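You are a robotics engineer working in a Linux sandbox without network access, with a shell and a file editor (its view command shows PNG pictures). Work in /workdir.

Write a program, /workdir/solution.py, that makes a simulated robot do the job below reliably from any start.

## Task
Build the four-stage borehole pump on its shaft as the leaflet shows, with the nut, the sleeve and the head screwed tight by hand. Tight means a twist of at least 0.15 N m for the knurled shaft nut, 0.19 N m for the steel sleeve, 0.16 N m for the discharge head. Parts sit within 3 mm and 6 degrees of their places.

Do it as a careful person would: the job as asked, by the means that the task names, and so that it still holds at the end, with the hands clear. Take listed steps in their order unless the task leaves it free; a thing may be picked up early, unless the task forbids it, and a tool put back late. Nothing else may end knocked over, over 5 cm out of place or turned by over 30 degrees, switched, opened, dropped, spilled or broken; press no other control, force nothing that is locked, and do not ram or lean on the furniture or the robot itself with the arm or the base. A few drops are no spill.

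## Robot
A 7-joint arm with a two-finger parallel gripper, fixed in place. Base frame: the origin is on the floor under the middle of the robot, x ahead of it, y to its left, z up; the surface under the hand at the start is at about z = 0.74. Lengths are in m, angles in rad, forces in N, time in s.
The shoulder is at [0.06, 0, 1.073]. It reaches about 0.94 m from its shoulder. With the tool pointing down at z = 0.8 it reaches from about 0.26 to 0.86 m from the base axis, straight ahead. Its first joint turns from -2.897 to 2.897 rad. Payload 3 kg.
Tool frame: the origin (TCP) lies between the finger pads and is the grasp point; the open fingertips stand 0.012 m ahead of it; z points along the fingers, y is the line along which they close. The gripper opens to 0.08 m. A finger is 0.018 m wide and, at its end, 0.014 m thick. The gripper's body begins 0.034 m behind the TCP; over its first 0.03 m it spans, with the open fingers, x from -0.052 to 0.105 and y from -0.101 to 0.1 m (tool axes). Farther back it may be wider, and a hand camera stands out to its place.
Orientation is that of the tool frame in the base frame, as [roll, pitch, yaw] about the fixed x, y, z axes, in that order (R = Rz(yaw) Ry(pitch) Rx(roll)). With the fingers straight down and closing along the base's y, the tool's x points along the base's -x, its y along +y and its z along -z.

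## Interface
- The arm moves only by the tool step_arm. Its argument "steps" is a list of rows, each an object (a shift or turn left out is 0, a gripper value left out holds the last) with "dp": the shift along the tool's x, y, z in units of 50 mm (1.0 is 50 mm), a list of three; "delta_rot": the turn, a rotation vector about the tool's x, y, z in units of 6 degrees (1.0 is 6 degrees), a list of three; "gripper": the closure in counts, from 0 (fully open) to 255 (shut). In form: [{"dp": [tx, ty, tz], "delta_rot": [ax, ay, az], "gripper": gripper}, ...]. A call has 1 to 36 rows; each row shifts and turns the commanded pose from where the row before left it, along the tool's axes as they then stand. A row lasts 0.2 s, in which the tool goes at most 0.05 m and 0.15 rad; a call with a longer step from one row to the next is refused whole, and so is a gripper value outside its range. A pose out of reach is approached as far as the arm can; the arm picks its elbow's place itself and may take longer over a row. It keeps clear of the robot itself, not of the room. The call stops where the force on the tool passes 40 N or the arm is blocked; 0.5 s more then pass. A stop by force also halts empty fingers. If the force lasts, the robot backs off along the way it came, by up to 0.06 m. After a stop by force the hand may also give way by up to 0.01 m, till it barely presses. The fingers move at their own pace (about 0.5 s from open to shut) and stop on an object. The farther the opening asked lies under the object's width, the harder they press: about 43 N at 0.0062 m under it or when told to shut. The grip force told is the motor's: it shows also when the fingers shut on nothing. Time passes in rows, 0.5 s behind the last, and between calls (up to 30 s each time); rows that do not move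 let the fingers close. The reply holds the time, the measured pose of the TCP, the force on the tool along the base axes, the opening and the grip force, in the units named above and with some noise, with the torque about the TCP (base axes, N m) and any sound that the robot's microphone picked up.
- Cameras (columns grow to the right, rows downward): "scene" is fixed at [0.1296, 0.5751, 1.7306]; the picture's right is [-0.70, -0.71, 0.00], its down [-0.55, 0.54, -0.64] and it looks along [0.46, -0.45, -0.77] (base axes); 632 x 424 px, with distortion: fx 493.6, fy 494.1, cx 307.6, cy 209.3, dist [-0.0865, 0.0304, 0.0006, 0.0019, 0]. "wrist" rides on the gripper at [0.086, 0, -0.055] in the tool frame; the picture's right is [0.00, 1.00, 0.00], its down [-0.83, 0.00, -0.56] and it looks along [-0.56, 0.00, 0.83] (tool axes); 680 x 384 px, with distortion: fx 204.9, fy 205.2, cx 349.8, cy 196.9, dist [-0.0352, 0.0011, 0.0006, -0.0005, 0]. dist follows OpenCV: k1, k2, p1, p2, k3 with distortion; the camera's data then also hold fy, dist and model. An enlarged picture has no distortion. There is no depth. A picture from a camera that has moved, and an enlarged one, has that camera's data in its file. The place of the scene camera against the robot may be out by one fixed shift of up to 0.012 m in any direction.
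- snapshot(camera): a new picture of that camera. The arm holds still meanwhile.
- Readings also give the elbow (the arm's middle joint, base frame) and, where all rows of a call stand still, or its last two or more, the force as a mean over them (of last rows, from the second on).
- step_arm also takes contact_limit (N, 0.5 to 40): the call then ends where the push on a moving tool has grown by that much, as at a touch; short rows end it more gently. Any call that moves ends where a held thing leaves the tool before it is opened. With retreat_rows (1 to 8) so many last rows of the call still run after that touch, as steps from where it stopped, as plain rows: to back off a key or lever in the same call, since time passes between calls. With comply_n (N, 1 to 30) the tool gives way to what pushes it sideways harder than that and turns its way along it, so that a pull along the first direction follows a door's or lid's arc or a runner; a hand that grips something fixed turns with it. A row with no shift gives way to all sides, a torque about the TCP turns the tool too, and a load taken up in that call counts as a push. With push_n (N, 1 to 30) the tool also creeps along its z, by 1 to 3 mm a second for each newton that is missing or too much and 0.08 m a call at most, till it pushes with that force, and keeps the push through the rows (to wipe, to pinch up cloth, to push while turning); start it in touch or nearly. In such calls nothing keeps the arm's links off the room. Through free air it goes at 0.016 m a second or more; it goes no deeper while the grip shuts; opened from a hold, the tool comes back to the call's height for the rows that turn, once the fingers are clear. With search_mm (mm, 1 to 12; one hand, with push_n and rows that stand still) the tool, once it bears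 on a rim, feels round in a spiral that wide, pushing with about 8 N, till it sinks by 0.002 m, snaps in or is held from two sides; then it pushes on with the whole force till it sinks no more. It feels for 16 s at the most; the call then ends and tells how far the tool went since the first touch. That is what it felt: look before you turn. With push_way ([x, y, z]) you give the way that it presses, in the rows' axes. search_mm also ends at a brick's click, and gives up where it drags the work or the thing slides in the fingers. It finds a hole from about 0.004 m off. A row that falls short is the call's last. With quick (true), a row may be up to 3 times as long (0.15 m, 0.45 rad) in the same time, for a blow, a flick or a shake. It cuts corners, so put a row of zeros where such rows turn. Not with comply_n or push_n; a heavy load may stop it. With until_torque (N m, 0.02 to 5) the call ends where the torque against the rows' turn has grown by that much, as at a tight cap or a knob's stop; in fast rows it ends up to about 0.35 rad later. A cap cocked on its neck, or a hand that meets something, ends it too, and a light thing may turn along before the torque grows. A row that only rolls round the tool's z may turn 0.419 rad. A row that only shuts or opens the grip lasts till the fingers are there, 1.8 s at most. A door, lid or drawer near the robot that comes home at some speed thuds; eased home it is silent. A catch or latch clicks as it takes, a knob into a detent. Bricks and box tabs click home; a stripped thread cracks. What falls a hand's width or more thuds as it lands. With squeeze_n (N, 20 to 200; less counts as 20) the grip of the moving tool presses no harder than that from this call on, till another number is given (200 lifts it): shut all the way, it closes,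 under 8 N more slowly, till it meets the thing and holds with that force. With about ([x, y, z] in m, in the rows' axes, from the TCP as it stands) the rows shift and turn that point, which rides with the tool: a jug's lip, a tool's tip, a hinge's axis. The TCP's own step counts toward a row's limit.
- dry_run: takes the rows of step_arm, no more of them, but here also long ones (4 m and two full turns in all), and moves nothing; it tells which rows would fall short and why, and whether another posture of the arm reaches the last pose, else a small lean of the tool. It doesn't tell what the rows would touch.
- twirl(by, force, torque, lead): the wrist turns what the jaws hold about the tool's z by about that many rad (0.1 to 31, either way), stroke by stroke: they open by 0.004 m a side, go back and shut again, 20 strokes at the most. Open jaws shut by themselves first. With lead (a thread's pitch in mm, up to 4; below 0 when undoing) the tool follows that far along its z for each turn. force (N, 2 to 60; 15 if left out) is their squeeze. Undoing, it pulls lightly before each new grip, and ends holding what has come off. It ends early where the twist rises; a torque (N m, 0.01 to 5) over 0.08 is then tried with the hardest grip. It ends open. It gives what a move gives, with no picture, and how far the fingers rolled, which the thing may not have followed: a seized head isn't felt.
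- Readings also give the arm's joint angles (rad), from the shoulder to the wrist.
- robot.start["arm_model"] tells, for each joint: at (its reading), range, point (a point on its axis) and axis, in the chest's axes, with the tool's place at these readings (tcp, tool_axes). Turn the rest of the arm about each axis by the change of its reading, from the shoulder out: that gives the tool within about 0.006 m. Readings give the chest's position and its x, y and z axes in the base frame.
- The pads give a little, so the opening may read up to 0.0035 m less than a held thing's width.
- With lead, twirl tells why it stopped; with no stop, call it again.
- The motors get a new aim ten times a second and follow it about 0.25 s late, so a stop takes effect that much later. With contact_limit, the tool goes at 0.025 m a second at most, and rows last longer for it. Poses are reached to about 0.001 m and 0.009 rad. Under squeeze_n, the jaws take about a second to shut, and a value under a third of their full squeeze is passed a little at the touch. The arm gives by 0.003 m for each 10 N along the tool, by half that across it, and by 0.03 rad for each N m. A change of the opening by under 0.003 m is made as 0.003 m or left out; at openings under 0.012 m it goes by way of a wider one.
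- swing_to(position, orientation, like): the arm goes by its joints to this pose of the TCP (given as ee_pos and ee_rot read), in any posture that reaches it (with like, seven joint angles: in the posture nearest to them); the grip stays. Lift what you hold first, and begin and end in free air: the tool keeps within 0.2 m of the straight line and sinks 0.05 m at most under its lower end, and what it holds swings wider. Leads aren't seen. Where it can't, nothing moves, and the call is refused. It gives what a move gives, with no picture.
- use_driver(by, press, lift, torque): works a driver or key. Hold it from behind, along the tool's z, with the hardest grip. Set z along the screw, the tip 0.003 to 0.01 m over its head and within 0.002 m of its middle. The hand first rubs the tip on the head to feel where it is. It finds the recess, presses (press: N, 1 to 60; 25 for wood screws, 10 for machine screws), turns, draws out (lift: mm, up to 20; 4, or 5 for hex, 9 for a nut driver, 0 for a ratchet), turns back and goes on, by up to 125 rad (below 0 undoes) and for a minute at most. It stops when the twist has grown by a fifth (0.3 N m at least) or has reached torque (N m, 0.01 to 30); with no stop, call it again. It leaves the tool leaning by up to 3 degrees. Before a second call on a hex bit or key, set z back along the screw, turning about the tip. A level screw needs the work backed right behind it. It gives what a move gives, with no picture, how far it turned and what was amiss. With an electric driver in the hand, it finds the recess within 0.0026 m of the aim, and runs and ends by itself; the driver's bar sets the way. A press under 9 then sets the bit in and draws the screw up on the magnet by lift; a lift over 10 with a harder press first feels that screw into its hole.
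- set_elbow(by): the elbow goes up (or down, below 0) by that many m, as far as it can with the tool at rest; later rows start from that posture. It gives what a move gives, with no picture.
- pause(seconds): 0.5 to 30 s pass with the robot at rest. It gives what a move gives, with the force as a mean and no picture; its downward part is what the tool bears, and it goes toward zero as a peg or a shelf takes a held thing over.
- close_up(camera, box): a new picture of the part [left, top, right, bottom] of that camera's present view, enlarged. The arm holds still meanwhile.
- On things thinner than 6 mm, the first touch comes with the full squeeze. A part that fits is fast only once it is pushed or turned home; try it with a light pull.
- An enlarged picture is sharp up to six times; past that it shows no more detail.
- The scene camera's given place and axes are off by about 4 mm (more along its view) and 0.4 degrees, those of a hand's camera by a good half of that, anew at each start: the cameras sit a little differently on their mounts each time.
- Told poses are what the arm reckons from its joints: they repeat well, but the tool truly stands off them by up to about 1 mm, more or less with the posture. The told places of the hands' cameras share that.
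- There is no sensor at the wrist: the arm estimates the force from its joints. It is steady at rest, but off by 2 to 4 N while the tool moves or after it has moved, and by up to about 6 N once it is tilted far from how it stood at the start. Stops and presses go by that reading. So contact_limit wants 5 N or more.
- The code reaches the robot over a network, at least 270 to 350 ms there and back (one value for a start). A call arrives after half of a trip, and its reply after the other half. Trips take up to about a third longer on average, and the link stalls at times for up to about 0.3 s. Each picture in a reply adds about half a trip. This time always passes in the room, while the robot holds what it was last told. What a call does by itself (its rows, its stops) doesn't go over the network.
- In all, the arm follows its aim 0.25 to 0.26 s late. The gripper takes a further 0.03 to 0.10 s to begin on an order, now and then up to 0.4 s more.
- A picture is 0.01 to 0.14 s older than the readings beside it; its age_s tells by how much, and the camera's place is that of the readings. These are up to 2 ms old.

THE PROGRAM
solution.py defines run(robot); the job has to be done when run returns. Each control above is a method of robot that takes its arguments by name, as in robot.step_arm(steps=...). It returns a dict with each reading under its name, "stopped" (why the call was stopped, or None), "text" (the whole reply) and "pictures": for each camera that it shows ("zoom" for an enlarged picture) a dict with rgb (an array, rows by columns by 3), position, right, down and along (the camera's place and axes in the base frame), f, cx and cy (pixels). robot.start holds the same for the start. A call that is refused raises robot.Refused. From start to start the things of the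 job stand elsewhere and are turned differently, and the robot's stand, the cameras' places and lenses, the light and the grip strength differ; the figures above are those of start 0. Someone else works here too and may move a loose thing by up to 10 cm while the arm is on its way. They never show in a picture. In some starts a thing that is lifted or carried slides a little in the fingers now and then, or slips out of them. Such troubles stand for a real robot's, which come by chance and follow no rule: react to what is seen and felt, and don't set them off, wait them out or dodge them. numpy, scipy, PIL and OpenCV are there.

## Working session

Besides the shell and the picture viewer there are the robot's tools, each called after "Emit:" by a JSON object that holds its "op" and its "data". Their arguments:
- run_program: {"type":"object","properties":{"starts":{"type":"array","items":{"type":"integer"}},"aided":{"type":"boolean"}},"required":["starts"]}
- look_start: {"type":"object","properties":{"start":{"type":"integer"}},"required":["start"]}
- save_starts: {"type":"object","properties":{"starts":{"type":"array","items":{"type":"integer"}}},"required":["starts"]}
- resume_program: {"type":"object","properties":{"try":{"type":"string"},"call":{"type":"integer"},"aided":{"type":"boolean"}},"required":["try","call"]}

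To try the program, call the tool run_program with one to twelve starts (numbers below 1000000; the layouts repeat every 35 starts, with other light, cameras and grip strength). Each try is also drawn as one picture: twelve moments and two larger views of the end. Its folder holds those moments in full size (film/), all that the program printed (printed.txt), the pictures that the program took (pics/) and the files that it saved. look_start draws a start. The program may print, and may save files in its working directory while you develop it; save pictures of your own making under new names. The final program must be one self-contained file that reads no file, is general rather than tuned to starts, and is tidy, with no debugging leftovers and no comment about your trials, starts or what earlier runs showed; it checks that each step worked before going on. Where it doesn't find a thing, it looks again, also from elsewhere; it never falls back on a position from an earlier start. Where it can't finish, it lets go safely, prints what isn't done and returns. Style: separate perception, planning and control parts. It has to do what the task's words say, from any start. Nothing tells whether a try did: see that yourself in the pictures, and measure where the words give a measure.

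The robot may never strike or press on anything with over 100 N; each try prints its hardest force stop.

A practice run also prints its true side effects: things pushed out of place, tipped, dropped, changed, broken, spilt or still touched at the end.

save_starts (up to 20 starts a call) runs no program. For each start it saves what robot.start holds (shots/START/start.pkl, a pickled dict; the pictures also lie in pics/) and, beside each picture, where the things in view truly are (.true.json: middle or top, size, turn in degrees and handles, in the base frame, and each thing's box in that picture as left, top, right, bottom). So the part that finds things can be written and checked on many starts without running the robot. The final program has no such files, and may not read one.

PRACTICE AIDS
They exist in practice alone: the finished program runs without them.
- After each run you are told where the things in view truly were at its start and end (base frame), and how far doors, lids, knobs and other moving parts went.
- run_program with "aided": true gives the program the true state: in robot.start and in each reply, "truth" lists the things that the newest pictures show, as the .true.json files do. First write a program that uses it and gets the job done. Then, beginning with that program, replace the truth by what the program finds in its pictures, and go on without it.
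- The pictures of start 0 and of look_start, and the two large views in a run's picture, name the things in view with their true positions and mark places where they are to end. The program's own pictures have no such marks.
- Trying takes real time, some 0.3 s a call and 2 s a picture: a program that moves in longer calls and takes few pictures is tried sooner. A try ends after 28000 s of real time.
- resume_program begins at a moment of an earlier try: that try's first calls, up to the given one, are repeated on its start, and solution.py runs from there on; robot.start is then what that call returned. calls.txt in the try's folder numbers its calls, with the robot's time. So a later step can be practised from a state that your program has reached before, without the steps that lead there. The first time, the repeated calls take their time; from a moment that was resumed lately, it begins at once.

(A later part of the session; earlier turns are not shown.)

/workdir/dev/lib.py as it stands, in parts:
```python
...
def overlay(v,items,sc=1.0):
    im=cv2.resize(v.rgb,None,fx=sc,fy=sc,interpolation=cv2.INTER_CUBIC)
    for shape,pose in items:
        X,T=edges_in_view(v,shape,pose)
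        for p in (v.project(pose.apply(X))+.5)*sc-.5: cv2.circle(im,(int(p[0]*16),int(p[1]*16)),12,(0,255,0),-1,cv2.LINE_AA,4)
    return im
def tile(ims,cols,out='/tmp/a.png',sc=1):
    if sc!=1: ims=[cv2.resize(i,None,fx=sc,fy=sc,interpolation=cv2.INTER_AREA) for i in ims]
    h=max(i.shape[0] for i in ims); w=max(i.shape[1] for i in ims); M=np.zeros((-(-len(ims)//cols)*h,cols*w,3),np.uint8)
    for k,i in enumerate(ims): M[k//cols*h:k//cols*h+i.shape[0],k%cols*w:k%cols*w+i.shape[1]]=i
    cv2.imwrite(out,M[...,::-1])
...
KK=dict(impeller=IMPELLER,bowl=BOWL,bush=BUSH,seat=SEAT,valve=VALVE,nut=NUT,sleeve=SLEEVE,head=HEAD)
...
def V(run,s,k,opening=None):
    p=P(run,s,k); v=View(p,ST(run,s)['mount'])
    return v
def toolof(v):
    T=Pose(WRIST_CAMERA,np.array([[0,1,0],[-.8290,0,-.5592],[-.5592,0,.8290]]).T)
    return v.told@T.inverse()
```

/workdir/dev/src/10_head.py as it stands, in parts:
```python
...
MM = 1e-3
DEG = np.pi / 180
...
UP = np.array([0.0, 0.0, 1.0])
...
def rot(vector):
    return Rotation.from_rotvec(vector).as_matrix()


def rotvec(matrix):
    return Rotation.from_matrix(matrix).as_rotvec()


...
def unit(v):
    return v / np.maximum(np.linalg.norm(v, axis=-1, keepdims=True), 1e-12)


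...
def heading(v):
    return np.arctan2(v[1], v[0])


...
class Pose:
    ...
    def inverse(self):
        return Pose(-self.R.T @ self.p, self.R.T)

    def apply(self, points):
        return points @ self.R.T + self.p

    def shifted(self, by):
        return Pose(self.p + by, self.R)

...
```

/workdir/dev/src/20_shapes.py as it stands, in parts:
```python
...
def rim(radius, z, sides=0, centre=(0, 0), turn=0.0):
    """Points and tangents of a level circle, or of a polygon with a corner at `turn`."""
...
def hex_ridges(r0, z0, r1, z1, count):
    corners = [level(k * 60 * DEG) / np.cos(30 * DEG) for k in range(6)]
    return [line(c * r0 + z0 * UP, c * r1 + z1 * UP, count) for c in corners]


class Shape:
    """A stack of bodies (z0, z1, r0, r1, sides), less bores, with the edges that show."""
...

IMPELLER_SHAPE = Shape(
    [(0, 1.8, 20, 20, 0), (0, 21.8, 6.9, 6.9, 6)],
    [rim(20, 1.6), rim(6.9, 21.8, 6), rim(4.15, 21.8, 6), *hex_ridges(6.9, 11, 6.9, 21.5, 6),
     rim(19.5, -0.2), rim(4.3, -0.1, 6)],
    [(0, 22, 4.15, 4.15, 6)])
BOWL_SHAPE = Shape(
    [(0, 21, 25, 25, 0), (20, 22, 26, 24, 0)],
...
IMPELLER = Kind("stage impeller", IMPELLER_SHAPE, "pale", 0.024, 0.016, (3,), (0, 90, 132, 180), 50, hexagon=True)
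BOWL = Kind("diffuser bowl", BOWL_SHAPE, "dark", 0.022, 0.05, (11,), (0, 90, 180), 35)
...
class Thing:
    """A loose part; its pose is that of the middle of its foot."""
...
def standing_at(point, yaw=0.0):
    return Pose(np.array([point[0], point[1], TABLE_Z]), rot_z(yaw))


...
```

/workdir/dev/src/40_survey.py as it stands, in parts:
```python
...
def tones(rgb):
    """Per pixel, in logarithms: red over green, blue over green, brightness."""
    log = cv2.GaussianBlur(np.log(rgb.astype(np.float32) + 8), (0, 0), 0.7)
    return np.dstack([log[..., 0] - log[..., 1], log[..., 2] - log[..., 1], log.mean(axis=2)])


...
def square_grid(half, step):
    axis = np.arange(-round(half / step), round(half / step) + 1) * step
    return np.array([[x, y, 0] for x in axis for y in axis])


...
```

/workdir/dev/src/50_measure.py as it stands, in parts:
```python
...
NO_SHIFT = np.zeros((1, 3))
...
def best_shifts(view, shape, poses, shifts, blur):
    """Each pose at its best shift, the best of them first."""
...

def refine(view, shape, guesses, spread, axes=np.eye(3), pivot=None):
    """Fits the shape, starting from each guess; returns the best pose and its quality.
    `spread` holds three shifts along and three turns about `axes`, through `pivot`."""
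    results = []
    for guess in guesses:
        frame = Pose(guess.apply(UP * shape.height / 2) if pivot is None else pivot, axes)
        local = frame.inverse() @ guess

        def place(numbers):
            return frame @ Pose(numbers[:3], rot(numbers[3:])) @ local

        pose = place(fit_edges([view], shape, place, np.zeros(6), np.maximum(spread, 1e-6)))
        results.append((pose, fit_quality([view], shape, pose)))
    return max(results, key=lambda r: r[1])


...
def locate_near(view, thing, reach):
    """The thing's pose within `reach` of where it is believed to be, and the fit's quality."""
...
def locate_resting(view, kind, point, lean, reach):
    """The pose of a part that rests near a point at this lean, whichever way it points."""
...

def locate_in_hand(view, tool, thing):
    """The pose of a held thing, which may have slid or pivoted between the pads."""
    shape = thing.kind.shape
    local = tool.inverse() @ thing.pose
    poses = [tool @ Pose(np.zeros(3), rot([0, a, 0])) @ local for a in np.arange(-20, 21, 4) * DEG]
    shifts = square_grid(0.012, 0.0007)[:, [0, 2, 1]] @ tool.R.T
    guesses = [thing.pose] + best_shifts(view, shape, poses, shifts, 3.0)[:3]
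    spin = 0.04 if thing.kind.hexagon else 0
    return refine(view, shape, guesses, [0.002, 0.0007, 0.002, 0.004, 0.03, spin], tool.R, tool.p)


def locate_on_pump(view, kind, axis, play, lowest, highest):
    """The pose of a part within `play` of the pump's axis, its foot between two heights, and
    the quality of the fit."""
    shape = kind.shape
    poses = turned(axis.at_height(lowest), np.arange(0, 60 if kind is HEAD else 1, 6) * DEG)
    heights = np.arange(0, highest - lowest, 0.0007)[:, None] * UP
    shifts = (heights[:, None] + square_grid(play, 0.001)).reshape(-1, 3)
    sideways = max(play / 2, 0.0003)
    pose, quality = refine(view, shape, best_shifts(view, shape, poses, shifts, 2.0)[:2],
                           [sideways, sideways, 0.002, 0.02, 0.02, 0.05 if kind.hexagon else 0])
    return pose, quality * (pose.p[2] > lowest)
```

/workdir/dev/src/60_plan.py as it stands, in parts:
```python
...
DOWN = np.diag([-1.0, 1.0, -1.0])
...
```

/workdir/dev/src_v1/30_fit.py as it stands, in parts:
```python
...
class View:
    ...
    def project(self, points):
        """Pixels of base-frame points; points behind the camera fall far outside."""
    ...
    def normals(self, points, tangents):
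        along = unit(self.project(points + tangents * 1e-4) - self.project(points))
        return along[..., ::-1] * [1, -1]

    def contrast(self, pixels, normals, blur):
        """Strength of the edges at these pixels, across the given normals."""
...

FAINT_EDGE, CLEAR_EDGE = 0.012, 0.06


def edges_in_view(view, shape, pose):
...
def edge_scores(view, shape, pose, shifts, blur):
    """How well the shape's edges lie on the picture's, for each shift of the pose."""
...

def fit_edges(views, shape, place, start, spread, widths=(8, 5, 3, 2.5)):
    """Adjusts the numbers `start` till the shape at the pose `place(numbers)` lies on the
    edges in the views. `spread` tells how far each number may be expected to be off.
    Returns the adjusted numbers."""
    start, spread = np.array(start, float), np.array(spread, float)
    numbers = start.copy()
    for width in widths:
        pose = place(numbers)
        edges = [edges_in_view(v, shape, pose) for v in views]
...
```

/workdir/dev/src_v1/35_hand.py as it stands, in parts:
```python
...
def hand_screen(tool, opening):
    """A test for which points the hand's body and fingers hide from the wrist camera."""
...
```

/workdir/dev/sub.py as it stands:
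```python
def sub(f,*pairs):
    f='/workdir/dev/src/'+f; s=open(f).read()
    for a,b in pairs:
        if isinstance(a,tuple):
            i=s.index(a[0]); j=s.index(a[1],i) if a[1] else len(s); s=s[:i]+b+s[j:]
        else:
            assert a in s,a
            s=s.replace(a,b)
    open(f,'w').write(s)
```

```bash
cd /workdir; cat > /tmp/v5.py <<'E'
exec(open('/workdir/dev/lib.py').read())
ims=[]
for run,s,k in ((32,3,22),(32,4,21),(26,2,38),(26,2,37)):
    v=V(run,s,k); tool=toolof(v); v.screen=hand_screen(tool,.0151)
    local=Pose(np.array([0,0,.024]),DOWN)
    shifts = square_grid(0.012, 0.0007)[:, [0, 2, 1]] @ tool.R.T
    g=best_shifts(v,IMPELLER_SHAPE,[tool@local],shifts,2.0)
    p0,q0=refine(v,IMPELLER_SHAPE,g,[0.002, 0.0007, 0.002, 0.001, 0.001, .04], tool.R, tool.p); l=tool.inverse()@p0
    print(l.p/MM,q0)
    ims.append(overlay(v,[(IMPELLER_SHAPE,p0)],2)[60:640,380:950])
tile(ims,2)
E
python3 /tmp/v5.py
```

```text
[ 0.7142  0.1121 25.2126] 0.9055124529040551
[-1.6142 -0.0586 26.7257] 0.8327020306672762
[-6.7326  0.2546 28.5349] 0.6183453450562024
[-2.7626  0.1427 27.3065] 0.8879303608336944
```

View /tmp/a.png

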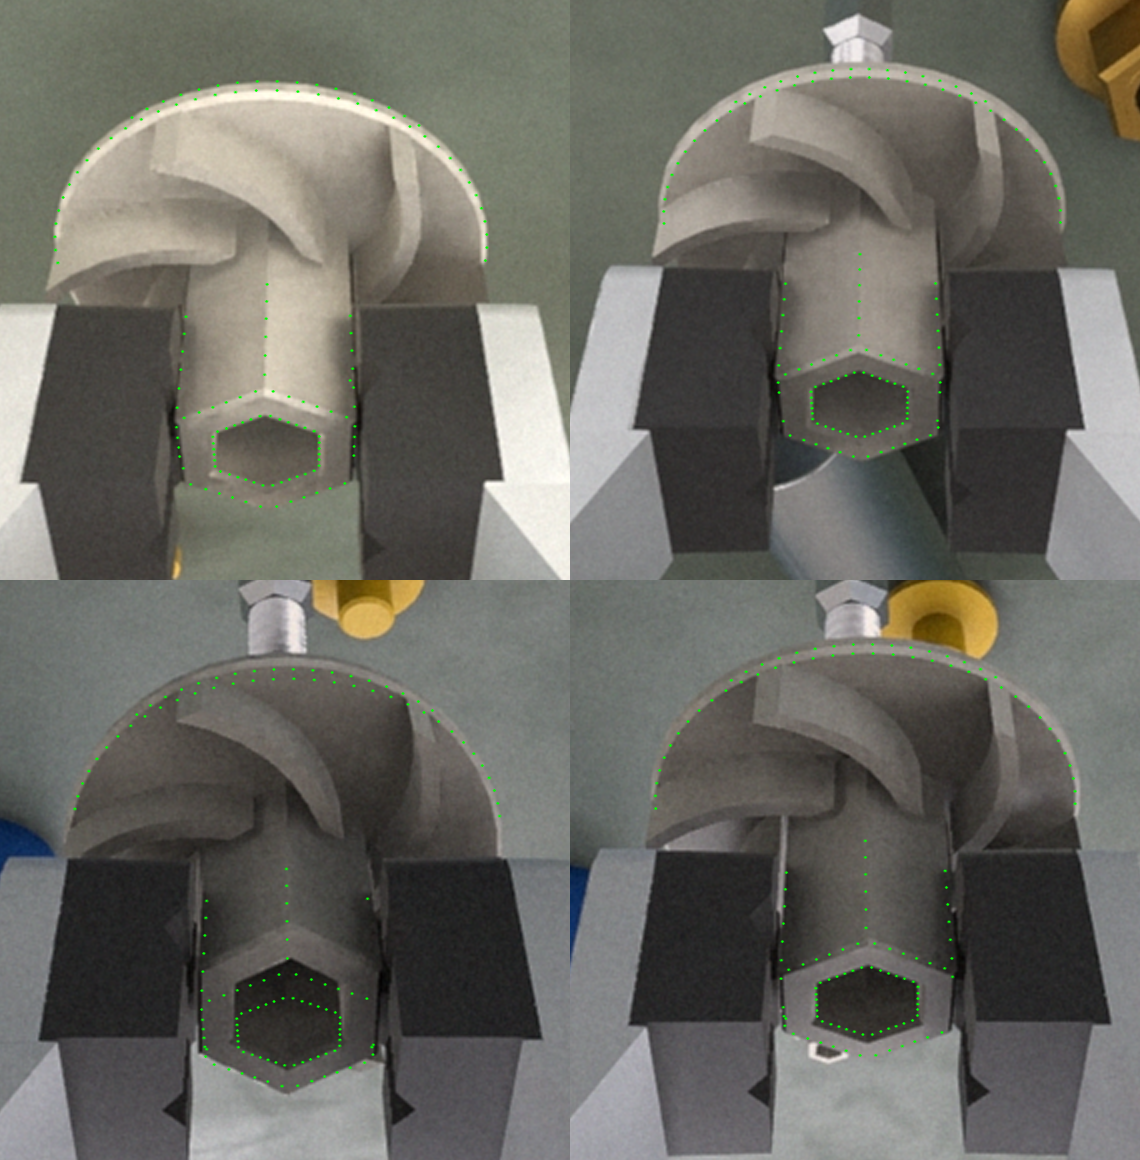

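```bash
cd /workdir; cat >> dev/lib.py <<'E'
import re
def events(run,s,what,kind):
    out=[];cur=''
    for l in open(f'/workdir/runs/{run:03d}_start{s}/printed.txt'):
        m=re.search(r'STEP \d+ (\w+ \w+)',l)
        if m: cur=m[1]
        m=re.search(r'p(\d+)\]   '+what,l)
        if m and cur==kind.name: out.append((int(m[1]),l.strip()))
    return out
def centre_at(v,z):
    d=v.pose.R@np.r_[(v.size/2-v.centre)/v.focal,1]; return v.pose.p+d*(z-v.pose.p[2])/d[2]
RUNS=[(26,1),(26,2),(32,1),(32,3),(32,4),(32,5)]
E
cat > /tmp/v6.py <<'E'
exec(open('/workdir/dev/lib.py').read())
rs=np.arange(18,21.5,.1); zs=np.arange(-1,4,.1)
tot=0; ims=[]
for run,s in RUNS:
  for k,l in events(run,s,'hover',IMPELLER)[:4]:
    v=V(run,s,k); tool=toolof(v); v.screen=hand_screen(tool,.034)
    th=Thing(IMPELLER,standing_at(centre_at(v,.751)))
    pose,q=locate_near(v,th,.006)
    if q<.7: continue
    # near-side arcs
    e=heading(v.pose.p-pose.p); out=[]
    M=0
    a=e+np.linspace(-1.5,1.5,41); U=np.c_[np.cos(a),np.sin(a),0*a]; T=np.c_[-np.sin(a),np.cos(a),0*a]
    X=pose.p+(rs[None,:,None,None]*U+zs[:,None,None,None]*UP)*MM
    M=np.sqrt(v.contrast(v.project(X),v.normals(X,T),.7)).mean(-1); tot=tot+M
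    from scipy.ndimage import maximum_filter
    I=sorted(np.argwhere(M==maximum_filter(M,5)),key=lambda i:-M[tuple(i)])[:3]
    print(run,s,k,round(q,2),[(round(rs[j],1),round(zs[i],1),round(M[i,j],2)) for i,j in I].__repr__().replace('np.float64','').replace('np.float32',''))
    if len(ims)<4 and k==events(run,s,'hover',IMPELLER)[0][0]: ims.append(overlay(v,[(IMPELLER_SHAPE,pose)],2.5)[150:800,500:1200])
tile(ims,2,sc=.9)
E
python3 /tmp/v6.py
```

```text
26 1 20 0.96 [((20.0), (1.0), (0.44)), ((19.9), (0.7), (0.44)), ((20.0), (1.8), (0.42))]
26 1 30 0.97 [((19.9), (1.0), (0.45)), ((19.9), (1.9), (0.43)), ((19.9), (3.4), (0.25))]
26 1 38 0.93 [((19.9), (1.7), (0.46)), ((19.9), (0.9), (0.43)), ((19.9), (3.3), (0.25))]
26 1 46 0.91 [((19.9), (1.8), (0.44)), ((19.9), (0.9), (0.41)), ((20.4), (1.0), (0.2))]
26 2 20 0.95 [((19.9), (1.7), (0.44)), ((19.1), (-0.8), (0.26)), ((20.5), (1.1), (0.17))]
26 2 28 0.92 [((19.9), (1.7), (0.44)), ((21.3), (2.6), (0.16)), ((19.4), (2.1), (0.16))]
26 2 36 0.93 [((20.0), (1.8), (0.45)), ((20.7), (1.4), (0.2)), ((19.4), (2.1), (0.17))]
26 2 43 0.93 [((20.0), (1.7), (0.46)), ((20.5), (0.8), (0.19)), ((19.4), (2.1), (0.16))]
32 1 20 0.96 [((19.9), (0.7), (0.45)), ((20.0), (1.8), (0.43)), ((20.0), (3.4), (0.24))]
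32 1 34 0.92 [((19.9), (1.6), (0.46)), ((19.9), (3.2), (0.26)), ((19.4), (2.2), (0.19))]
32 1 57 0.91 [((19.9), (1.7), (0.46)), ((19.7), (-0.9), (0.26)), ((19.9), (3.2), (0.25))]
32 3 20 0.97 [((20.0), (1.8), (0.41)), ((19.9), (0.8), (0.39)), ((20.5), (1.0), (0.17))]
32 3 27 0.94 [((19.9), (0.7), (0.45)), ((20.0), (1.0), (0.45)), ((20.0), (1.8), (0.41))]
32 3 39 0.97 [((19.9), (0.9), (0.45)), ((19.9), (3.3), (0.25)), ((19.4), (2.4), (0.19))]
32 3 47 0.97 [((19.9), (1.7), (0.44)), ((19.9), (1.0), (0.43)), ((19.9), (3.4), (0.26))]
32 4 20 0.96 [((20.0), (1.1), (0.45)), ((19.9), (0.8), (0.45)), ((19.9), (3.4), (0.26))]
32 4 28 0.97 [((20.0), (0.9), (0.45)), ((19.9), (0.6), (0.45)), ((20.0), (1.7), (0.43))]
32 4 36 0.93 [((20.0), (1.8), (0.43)), ((20.0), (3.3), (0.25)), ((19.4), (2.2), (0.19))]
32 4 44 0.92 [((20.0), (1.8), (0.43)), ((19.4), (2.3), (0.17)), ((21.2), (2.3), (0.15))]
32 5 20 0.95 [((19.9), (0.8), (0.45)), ((20.0), (1.8), (0.43)), ((19.9), (3.3), (0.25))]
32 5 28 0.92 [((20.0), (0.7), (0.43)), ((20.0), (1.7), (0.39)), ((20.0), (2.9), (0.23))]
32 5 31 0.97 [((19.9), (0.9), (0.44)), ((19.9), (1.7), (0.43)), ((19.9), (3.3), (0.25))]
32 5 39 0.95 [((19.9), (0.8), (0.45)), ((20.0), (1.8), (0.42)), ((19.9), (3.3), (0.24))]
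```

View /tmp/a.png

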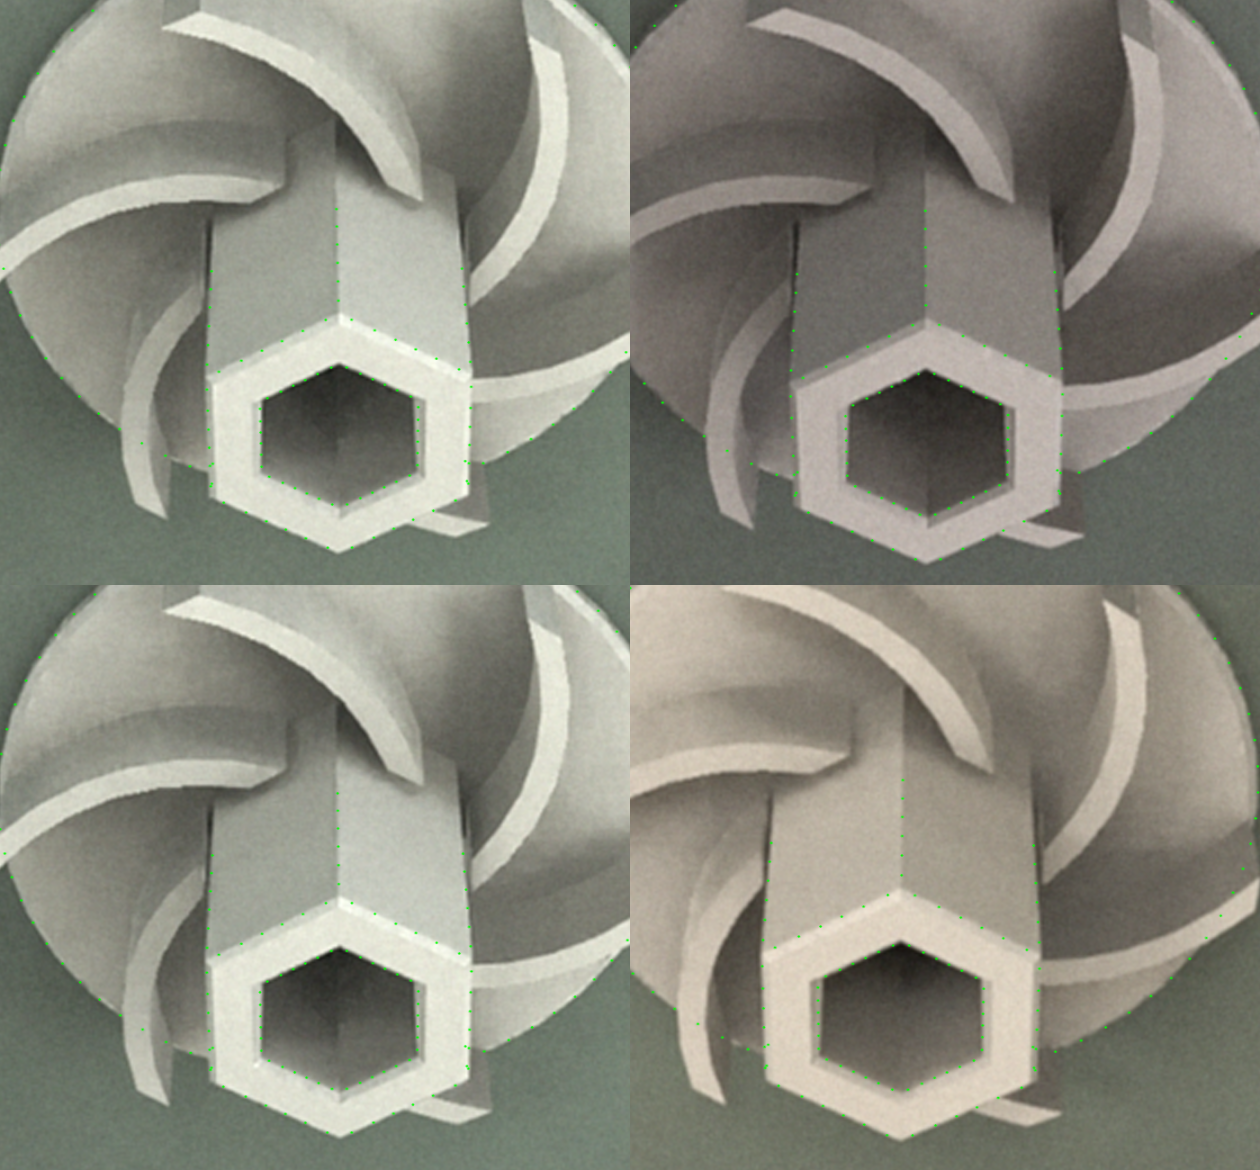

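```bash
cd /workdir; cat > /tmp/v7.py <<'E'
exec(open('/workdir/dev/lib.py').read())
from scipy.ndimage import maximum_filter
rs=np.arange(3.5,7.6,.05); zs=np.arange(20.5,23,.1)
tot=0;n=0
for run,s in RUNS:
  for k,l in events(run,s,'hover',IMPELLER)[:4]:
    v=V(run,s,k); tool=toolof(v); v.screen=hand_screen(tool,.034)
    th=Thing(IMPELLER,standing_at(centre_at(v,.751)))
    pose,q=locate_near(v,th,.006)
    if q<.7: continue
    eye=pose.inverse().apply(v.pose.p); U,T=rim(1,0,6); U=U/MM
    d=(U@unit(eye*[1,1,0]))/np.linalg.norm(U,axis=1); res=[]
    for sel in (d>.6,abs(d)<.4,d<-.6):
        X=pose.apply((rs[:,None,None]*U[sel]+22*UP)*MM)
        res.append(np.sqrt(v.contrast(v.project(X),v.normals(X,T[sel]@pose.R.T),.7)).mean(-1))
    tot=tot+np.array(res); n+=1
for nm,M in zip(('near','side','far'),tot/n):
    print(nm,[(round(float(rs[i]),2),round(float(M[i]),2)) for i in np.flatnonzero(M==maximum_filter(M,5))])
E
python3 /tmp/v7.py
```

```text
near [(3.5, 0.13), (4.3, 0.7), (5.1, 0.05), (5.4, 0.05), (5.7, 0.05), (6.45, 0.2), (7.1, 0.29)]
side [(4.05, 0.49), (4.55, 0.27), (5.35, 0.05), (5.6, 0.06), (6.9, 0.34), (7.55, 0.11)]
far [(3.95, 0.39), (4.65, 0.23), (5.7, 0.05), (6.75, 0.45)]
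```

```bash
cd /workdir; cat > /tmp/e3.py <<'E'
exec(open('dev/sub.py').read())
sub('20_shapes.py',
(("IMPELLER_SHAPE = Shape(","BOWL_SHAPE = Shape("),
'''IMPELLER_SHAPE = Shape(
    [(0, 2.2, 20, 20, 0), (0, 22, 6.9, 6.9, 6)],
    [rim(20, 0.6), rim(20, 1.8), rim(19.4, 2.4), rim(6.9, 21.6, 6), rim(4.45, 22, 6), rim(4.1, 21.6, 6),
     *hex_ridges(6.9, 11, 6.9, 21.5, 6), rim(4.3, -0.1, 6)],
    [(0, 22, 4.15, 4.15, 6)])
'''))
sub('50_measure.py',
(("def locate_in_hand(","def locate_on_pump("),
'''def locate_in_hand(view, tool, thing):
    """The pose of a held thing, which may have slid between the pads, and the fit's quality.
    It is taken to have pivoted too only where that fits clearly better."""
    shape, local = thing.kind.shape, tool.inverse() @ thing.pose
    shifts = square_grid(0.012, 0.0007)[:, [0, 2, 1]] @ tool.R.T
    spin = 0.04 if thing.kind.hexagon else 0
    guesses = [thing.pose] + [best_shifts(view, shape, [thing.pose], shifts, blur)[0] for blur in (3.0, 1.5)]
    slid = refine(view, shape, guesses, [0.002, 0.0007, 0.002, 0.004, 0.01, spin], tool.R, tool.p)
    poses = [tool @ Pose(np.zeros(3), rot([0, a, 0])) @ local for a in np.arange(-24, 25, 4) * DEG]
    pivoted = refine(view, shape, best_shifts(view, shape, poses, shifts, 3.0)[:3],
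                     [0.002, 0.0007, 0.002, 0.004, 0.03, spin], tool.R, tool.p)
    return pivoted if pivoted[1] > slid[1] + 0.05 else slid


'''))
E
cp -r dev/src /tmp/src_before; python3 /tmp/e3.py; cat > /tmp/v8.py <<'E'
exec(open('/workdir/dev/lib.py').read())
kind=KK[sys.argv[1]]
for run,s in RUNS:
  out=[]
  for k,l in events(run,s,'in hand',kind):
    v=V(run,s,k); tool=toolof(v); v.screen=hand_screen(tool,kind.width-.001)
    if tool.R[2,2]>-.97: continue
    th=Thing(kind,tool@Pose(np.array([0,0,kind.grip_height]),DOWN))
    pose,q=locate_in_hand(v,tool,th); l=tool.inverse()@pose
    out.append(f"{k}:{l.p[0]/MM:.1f},{(l.p[2]-kind.grip_height)/MM:.1f}/{rotvec(l.R@DOWN)[1]/DEG:.0f}°q{q:.2f}")
  print(run,s,' '.join(out))
E
python3 /tmp/v8.py impeller
```

```text
26 1 31:0.3,0.5/-0°q0.86 39:-1.2,1.5/-0°q0.85 47:-0.5,5.4/-0°q0.84 55:-0.5,1.1/-0°q0.84
26 2 21:-0.4,1.3/-0°q0.83 29:-1.1,2.8/-0°q0.78 37:-2.1,2.5/-0°q0.79 38:-7.4,1.0/-18°q0.81 44:-1.4,2.0/-0°q0.84 52:-0.2,6.6/0°q0.79
32 1 21:0.7,4.8/-0°q0.85 35:-0.3,1.5/-0°q0.83 58:-2.5,2.7/-0°q0.79
32 3 21:1.3,0.6/-0°q0.86 22:1.3,0.7/-0°q0.88 23:1.2,0.7/-0°q0.88 28:0.5,6.1/-0°q0.81 29:0.6,6.0/-0°q0.82 40:0.8,0.9/-0°q0.87 48:-0.1,1.2/-0°q0.85 56:-0.1,1.8/-0°q0.83 57:0.0,1.7/-0°q0.89 58:0.0,1.7/-0°q0.87 63:1.0,0.6/-0°q0.84 64:1.1,0.5/-0°q0.91 65:1.0,0.6/-0°q0.86 70:1.6,0.6/-0°q0.82 71:2.5,4.1/1°q0.86 72:2.5,4.0/0°q0.84 77:1.3,4.3/-0°q0.79 78:1.4,4.2/-0°q0.87 79:1.3,4.3/-0°q0.83 84:2.1,0.9/-0°q0.81 85:2.2,0.8/-0°q0.88 86:2.1,0.9/-0°q0.90 91:1.5,5.6/-0°q0.79 92:1.6,5.5/-0°q0.88 93:1.6,5.6/-0°q0.85 108:-0.7,1.0/-0°q0.88 119:0.4,1.6/-0°q0.85
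32 4 21:1.4,0.4/-0°q0.84 29:2.1,1.2/-0°q0.87 37:1.2,1.1/-0°q0.86 45:1.2,1.4/-0°q0.86
32 5 21:1.7,1.2/-0°q0.85 32:1.5,4.4/0°q0.83 40:0.6,1.5/-0°q0.86 48:1.8,1.9/-0°q0.86
```

```bash
cd /workdir; cat > /tmp/v9.py <<'E'
exec(open('/workdir/dev/lib.py').read())
kind=IMPELLER; ims=[]
for run,s,k in ((26,2,21),(26,2,29),(26,2,37),(26,2,44),(32,1,58),(32,1,35),(26,1,39),(32,3,56),(32,4,29)):
    v=V(run,s,k); tool=toolof(v); v.screen=hand_screen(tool,kind.width-.001)
    th=Thing(kind,tool@Pose(np.array([0,0,kind.grip_height]),DOWN))
    pose,q=locate_in_hand(v,tool,th); ray=unit(pose.apply(.02*UP)-v.pose.p); out=[]
    if k in (37,58): ims.append(overlay(v,[(kind.shape,pose)],2)[60:640,380:950])
    for d in (-4.5,-3,-1.5,0,1.5,3):
        p,q=refine(v,kind.shape,[pose.shifted(d*MM*ray)],[0.002, 0.0007, 0.002, 0.004, 0.01, .04], tool.R, tool.p); l=tool.inverse()@p
        out.append(f"{l.p[0]/MM:.1f},{(l.p[2]-kind.grip_height)/MM:.1f}q{q:.2f}")
        if k in (37,58) and d==-3: ims.append(overlay(v,[(kind.shape,p)],2)[60:640,380:950])
    print(run,s,k,'  '.join(out))
tile(ims,2)
E
python3 /tmp/v9.py
```

```text
26 2 21 -0.4,1.2q0.83  -0.4,1.2q0.83  -0.4,1.2q0.83  -0.4,1.2q0.83  -0.5,1.3q0.83  -0.5,1.3q0.83
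26 2 29 1.2,1.3q0.86  -1.1,2.7q0.78  -1.1,2.8q0.78  -1.2,2.8q0.78  -1.2,2.8q0.78  -1.2,2.9q0.78
26 2 37 0.2,1.0q0.83  -2.1,2.5q0.79  -2.2,2.5q0.79  -2.2,2.6q0.79  -2.2,2.6q0.79  -2.3,2.6q0.78
26 2 44 0.8,0.5q0.88  -1.5,1.9q0.84  -1.5,2.0q0.83  -1.6,2.0q0.83  -1.6,2.0q0.83  -1.7,2.1q0.82
32 1 58 -2.5,2.7q0.79  -2.6,2.7q0.79  -2.6,2.7q0.79  -2.6,2.8q0.79  -2.6,2.8q0.80  -2.7,2.8q0.79
32 1 35 -0.3,1.5q0.83  -0.3,1.5q0.83  -0.3,1.5q0.83  -0.3,1.5q0.83  -0.4,1.6q0.84  -0.4,1.6q0.84
26 1 39 -1.1,1.5q0.85  -1.2,1.5q0.85  -1.2,1.5q0.85  -1.2,1.6q0.85  -1.2,1.6q0.85  -1.3,1.6q0.84
32 3 56 -0.0,1.7q0.84  -0.0,1.7q0.85  -0.1,1.7q0.84  -0.1,1.8q0.83  -0.1,1.8q0.83  -0.1,1.8q0.84
32 4 29 2.2,1.1q0.85  2.1,1.2q0.86  2.1,1.2q0.86  2.1,1.2q0.86  2.1,1.2q0.86  2.0,1.2q0.87
```

View /tmp/a.png

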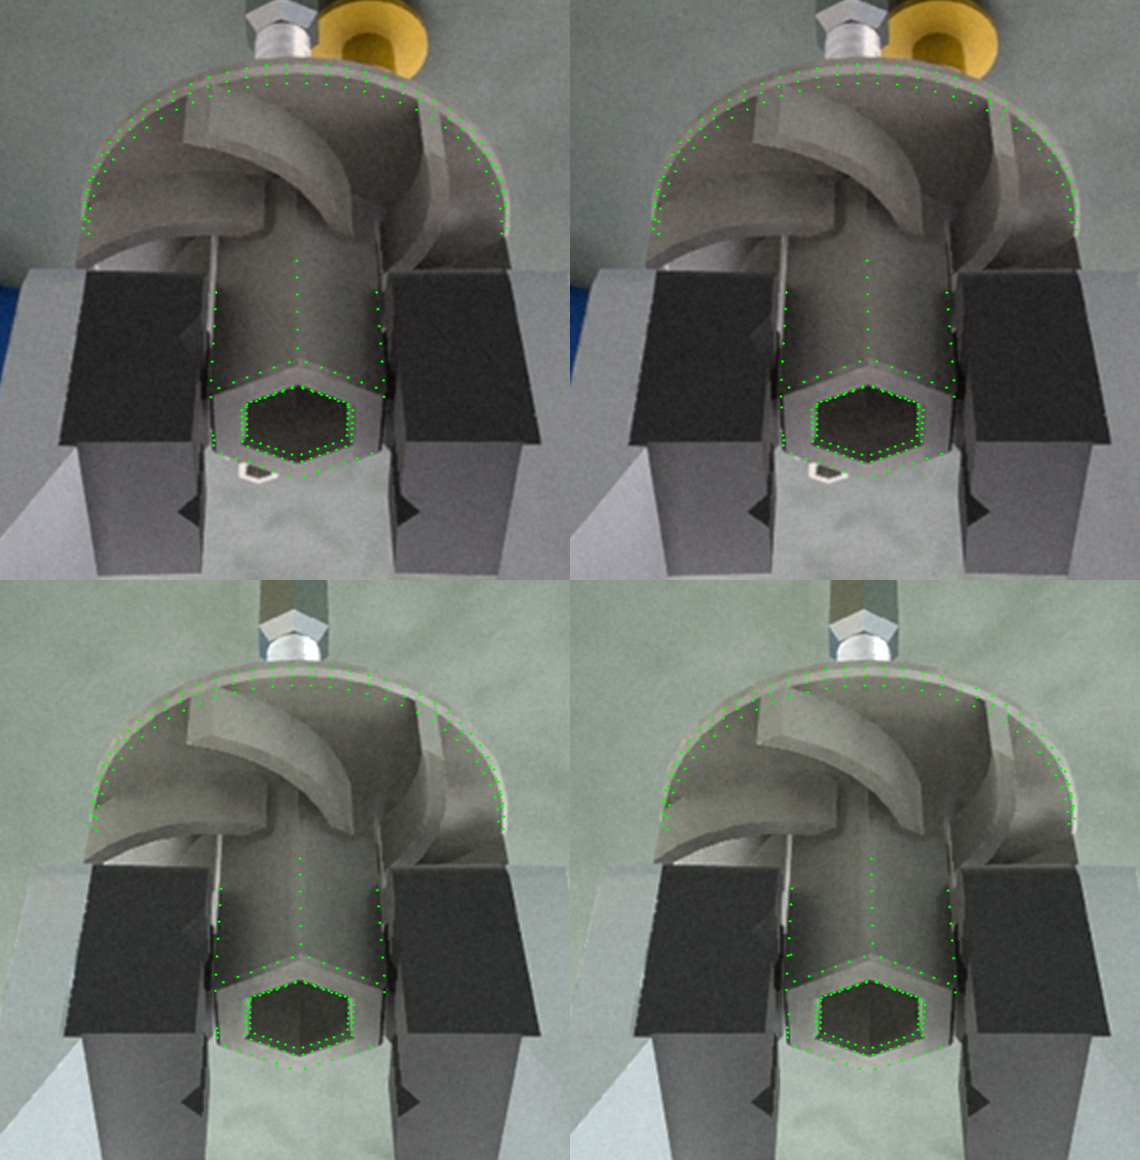

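```bash
cd /workdir; cat > /tmp/e4.py <<'E'
exec(open('dev/sub.py').read())
sub('30_fit.py',("FAINT_EDGE, CLEAR_EDGE = 0.012, 0.06\n","FAINT_EDGE, CLEAR_EDGE = 0.012, 0.06\nSEARCH_WIDTHS = (8, 5, 3, 2.5)\n"),
("widths=(8, 5, 3, 2.5)):","widths=SEARCH_WIDTHS):"))
sub('50_measure.py',
("axes=np.eye(3), pivot=None):","axes=np.eye(3), pivot=None, widths=SEARCH_WIDTHS):"),
("np.maximum(spread, 1e-6)))","np.maximum(spread, 1e-6), widths))"),
(("def locate_in_hand(","def locate_on_pump("),
'''def locate_in_hand(view, tool, thing):
    """The pose of a held thing, which may have slid between the pads, and the fit's quality.
    It is taken to have pivoted too only where that fits clearly better."""
    shape, local = thing.kind.shape, tool.inverse() @ thing.pose
    shifts = square_grid(0.012, 0.0007)[:, [0, 2, 1]] @ tool.R.T

    def fit(guesses, play):
        spread = [0.002, 0.0007, 0.002, 0.004, play, 0.04 * thing.kind.hexagon]
        pose, _ = refine(view, shape, guesses, spread, tool.R, tool.p)
        sight = unit(pose.apply(shape.height * UP) - view.pose.p)
        depths = [pose.shifted(depth * sight) for depth in np.arange(-4, 5) * MM]
        return refine(view, shape, depths, spread, tool.R, tool.p, widths=(2,))

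    slid = fit([thing.pose] + best_shifts(view, shape, [thing.pose], shifts, 3.0), 0.01)
    poses = [tool @ Pose(np.zeros(3), rot([0, a, 0])) @ local for a in np.arange(-24, 25, 4) * DEG]
    pivoted = fit(best_shifts(view, shape, poses, shifts, 3.0)[:3], 0.03)
    return pivoted if pivoted[1] > slid[1] + 0.05 else slid


'''))
E
python3 /tmp/e4.py; time python3 /tmp/v8.py impeller; for k in bowl bush nut seat valve sleeve head; do echo $k; python3 /tmp/v8.py $k | xargs; done
```

```text
26 1 31:0.3,0.4/-0°q0.86 39:-1.2,1.5/-0°q0.85 47:-0.4,5.3/-0°q0.84 55:-0.5,1.1/-0°q0.85
26 2 21:-0.5,1.3/-0°q0.83 29:1.2,1.3/-0°q0.86 37:0.2,1.0/-0°q0.84 38:-5.0,0.0/-17°q0.84 44:0.8,0.5/-0°q0.88 52:-0.3,6.6/0°q0.78
32 1 21:0.7,4.8/-0°q0.85 35:-0.4,1.6/-0°q0.83 58:-0.2,1.3/-0°q0.79
32 3 21:1.2,0.6/-0°q0.86 22:1.3,0.6/-0°q0.88 23:1.2,0.7/-0°q0.88 28:0.4,6.1/-0°q0.80 29:0.5,6.0/-0°q0.82 40:0.7,0.9/-0°q0.88 48:-0.2,1.2/-0°q0.85 56:-0.1,1.7/-0°q0.84 57:0.1,1.6/-1°q0.89 58:-0.0,1.7/-0°q0.88 63:1.0,0.6/-0°q0.84 64:1.0,0.5/-0°q0.91 65:1.0,0.6/-0°q0.86 70:1.5,0.6/-0°q0.83 71:2.6,4.0/1°q0.87 72:2.6,4.0/1°q0.84 77:1.2,4.3/-0°q0.80 78:1.4,4.1/-0°q0.87 79:1.3,4.3/-0°q0.84 84:2.1,0.9/-0°q0.81 85:2.2,0.8/-0°q0.88 86:2.2,0.8/-0°q0.90 91:1.5,5.7/-0°q0.81 92:1.5,5.5/-1°q0.88 93:1.6,5.5/-0°q0.85 108:-0.7,1.0/-0°q0.89 119:0.4,1.7/-0°q0.84
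32 4 21:1.3,0.4/-0°q0.83 29:2.0,1.2/-0°q0.86 37:1.1,1.1/-0°q0.85 45:1.2,1.4/-0°q0.86
32 5 21:1.7,1.2/-0°q0.85 32:1.5,4.4/0°q0.83 40:0.6,1.5/-0°q0.86 48:1.8,1.8/-0°q0.85
bowl
26 1 35:-1.3,2.0/-0°q0.88 43:-0.7,2.0/-0°q0.88 51:0.7,2.1/-0°q0.88 59:-0.8,1.9/-0°q0.87 26 2 25:-0.3,1.9/0°q0.86 33:-0.9,2.1/-0°q0.82 48:-1.0,1.5/-0°q0.87 56:0.6,1.8/-0°q0.86 32 1 25:-0.9,1.5/-0°q0.86 54:0.0,2.1/1°q0.81 75:0.6,1.9/-0°q0.74 32 3 44:-0.3,1.5/0°q0.88 52:-0.4,1.7/-0°q0.87 112:2.1,3.2/5°q0.89 115:-0.5,2.2/-0°q0.88 123:-0.1,2.1/0°q0.87 32 4 25:0.7,2.0/-0°q0.87 33:1.8,1.8/0°q0.86 41:0.5,1.1/-0°q0.90 49:1.7,1.1/0°q0.88 32 5 25:0.7,1.5/0°q0.87 36:0.6,1.1/-0°q0.88 44:1.8,0.8/0°q0.87 52:1.7,1.8/0°q0.88
bush
26 1 63:-0.3,1.9/-0°q0.96 26 2 60:0.1,0.7/-0°q0.98 32 1 32 3 127:-1.0,1.0/-0°q0.97 32 4 53:1.8,1.0/-0°q0.96 32 5 56:1.5,1.5/-0°q0.99
nut
26 1 67:-1.8,1.9/0°q0.96 26 2 64:-2.3,2.5/-0°q0.94 32 1 32 3 131:-1.0,2.1/-0°q0.90 32 4 60:-0.0,1.3/-0°q0.89 32 5 60:3.6,1.7/10°q0.89 63:-0.4,3.4/-0°q0.93
seat
26 1 26 2 80:-0.7,1.0/0°q0.89 32 1 32 3 139:0.7,1.4/0°q0.91 32 4 67:1.0,2.2/0°q0.91 32 5 69:0.5,3.0/0°q0.89
valve
26 1 26 2 84:0.1,1.7/1°q0.94 32 1 32 3 143:0.7,0.9/1°q0.95 187:1.2,2.3/1°q0.85 32 4 71:1.2,4.6/1°q0.92 32 5 73:1.2,1.4/1°q0.90
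sleeve
26 1 26 2 92:-0.3,1.2/0°q0.97 32 1 32 3 151:0.7,0.9/-0°q0.97 161:51.1,-12.3/27°q0.48 165:-0.7,1.2/0°q0.96 172:11.6,-1.4/0°q0.29 173:16.1,-0.7/-0°q0.33 198:2.5,1.9/0°q0.96 208:50.7,-12.1/27°q0.50 212:-2.0,12.0/-0°q0.90 213:-1.7,11.8/-0°q0.97 220:1.9,11.9/-0°q0.23 221:15.5,-2.1/-0°q0.32 228:1.0,1.5/0°q0.97 32 4 78:0.7,1.7/0°q0.90 32 5 101:0.9,3.1/1°q0.93 114:52.5,-12.9/27°q0.53 133:15.7,-6.7/-0°q0.30 134:16.1,-5.6/0°q0.38 140:0.5,2.1/0°q0.99
head
26 1 26 2 98:-0.4,2.0/0°q0.93 99:-0.5,4.1/0°q0.97 32 1 32 3 158:0.4,2.3/0°q0.94 205:-0.8,2.1/0°q0.93 235:-0.6,6.5/0°q0.93 32 4 101:0.5,1.1/0°q0.93 32 5 111:0.3,2.2/1°q0.94 146:1.0,2.4/0°q0.93
real	0m46.201s
user	0m43.970s
sys	0m5.687s
```

```bash
cd /workdir; cat > /tmp/v10.py <<'E'
exec(open('/workdir/dev/lib.py').read())
kind=BOWL
def parts(v,pose):
    out=[]
    for e in (rim(8.4,22.1),rim(10.8,22.1),rim(21.3,22.1),rim(24.9,21.2)):
        out.append(edge_scores(v,Shape(kind.shape.bodies,[e,e],kind.shape.bores),pose,NO_SHIFT,1.5)[0])
    return '/'.join('%.0f'%(100*o) for o in out)
for run,s in RUNS:
  out=[]
  for what in ('look diffuser bowl','hover'):
   for k,l in events(run,s,what,kind):
    v=V(run,s,k); tool=toolof(v); v.screen=hand_screen(tool,.08 if what!='hover' else .068)
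    c=centre_at(v,.751); r=[locate_resting(v,kind,c,lean,.022) for lean in (0,180)]
    out.append(f"{what[0]}{k}:{r[0][1]:.2f}|{r[1][1]:.2f}({parts(v,r[0][0])})")
  print(run,s,' '.join(out))
E
python3 /tmp/v10.py
```

```text
26 1 l33:0.89|0.73(97/74/85/94) l41:0.85|0.74(96/67/84/86) l49:0.85|0.73(96/68/83/88) l57:0.85|0.71(95/75/81/85) h34:0.86|0.69(85/69/80/92) h42:0.84|0.66(86/62/79/88) h50:0.84|0.66(90/66/84/93) h58:0.86|0.69(92/75/83/94)
26 2 l23:0.84|0.70(96/73/83/82) l31:0.89|0.82(100/79/86/89) l46:0.86|0.70(92/73/83/92) l54:0.89|0.68(96/77/85/92) h24:0.89|0.68(99/78/88/93) h32:0.88|0.71(97/79/86/95) h47:0.86|0.67(84/67/81/91) h55:0.85|0.62(88/71/83/92)
32 1 l23:0.88|0.69(97/76/87/93) l37:0.85|0.75(95/65/84/86) l47:0.67|0.80(24/22/100/79) l50:0.18|0.20(14/25/17/18) l52:0.87|0.77(98/72/84/88) l60:0.69|0.89(25/20/100/92) l63:0.24|0.26(13/18/25/33) l73:0.66|0.71(18/23/99/78) h24:0.88|0.70(87/70/84/92) h38:0.82|0.65(86/60/79/87) h48:0.75|0.90(40/41/99/85) h53:0.85|0.66(96/71/82/95) h61:0.72|0.95(33/35/99/88) h64:0.37|0.43(33/36/40/34) h74:0.69|0.82(22/24/97/95)
32 3 l42:0.87|0.67(97/68/85/92) l50:0.87|0.66(96/71/85/91) l110:0.86|0.70(89/67/82/90) l113:0.86|0.64(97/76/86/89) l121:0.87|0.69(97/69/82/92) h43:0.84|0.66(86/64/82/90) h51:0.84|0.67(86/62/80/91) h111:0.86|0.66(87/64/81/92) h114:0.86|0.66(88/72/82/92) h122:0.85|0.66(91/71/83/93)
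32 4 l23:0.88|0.72(98/75/86/92) l31:0.87|0.70(97/78/85/91) l39:0.88|0.72(96/76/84/94) l47:0.89|0.71(96/78/84/93) h24:0.87|0.70(89/66/84/93) h32:0.87|0.70(94/73/85/95) h40:0.86|0.70(86/69/81/91) h48:0.85|0.68(86/67/81/91)
32 5 l23:0.88|0.75(98/78/84/92) l34:0.89|0.68(98/77/85/95) l42:0.88|0.73(97/74/85/93) l50:0.88|0.73(98/68/84/93) h24:0.86|0.64(84/63/83/89) h35:0.88|0.72(89/72/82/93) h43:0.89|0.68(91/74/83/94) h51:0.88|0.72(93/75/85/95)
```

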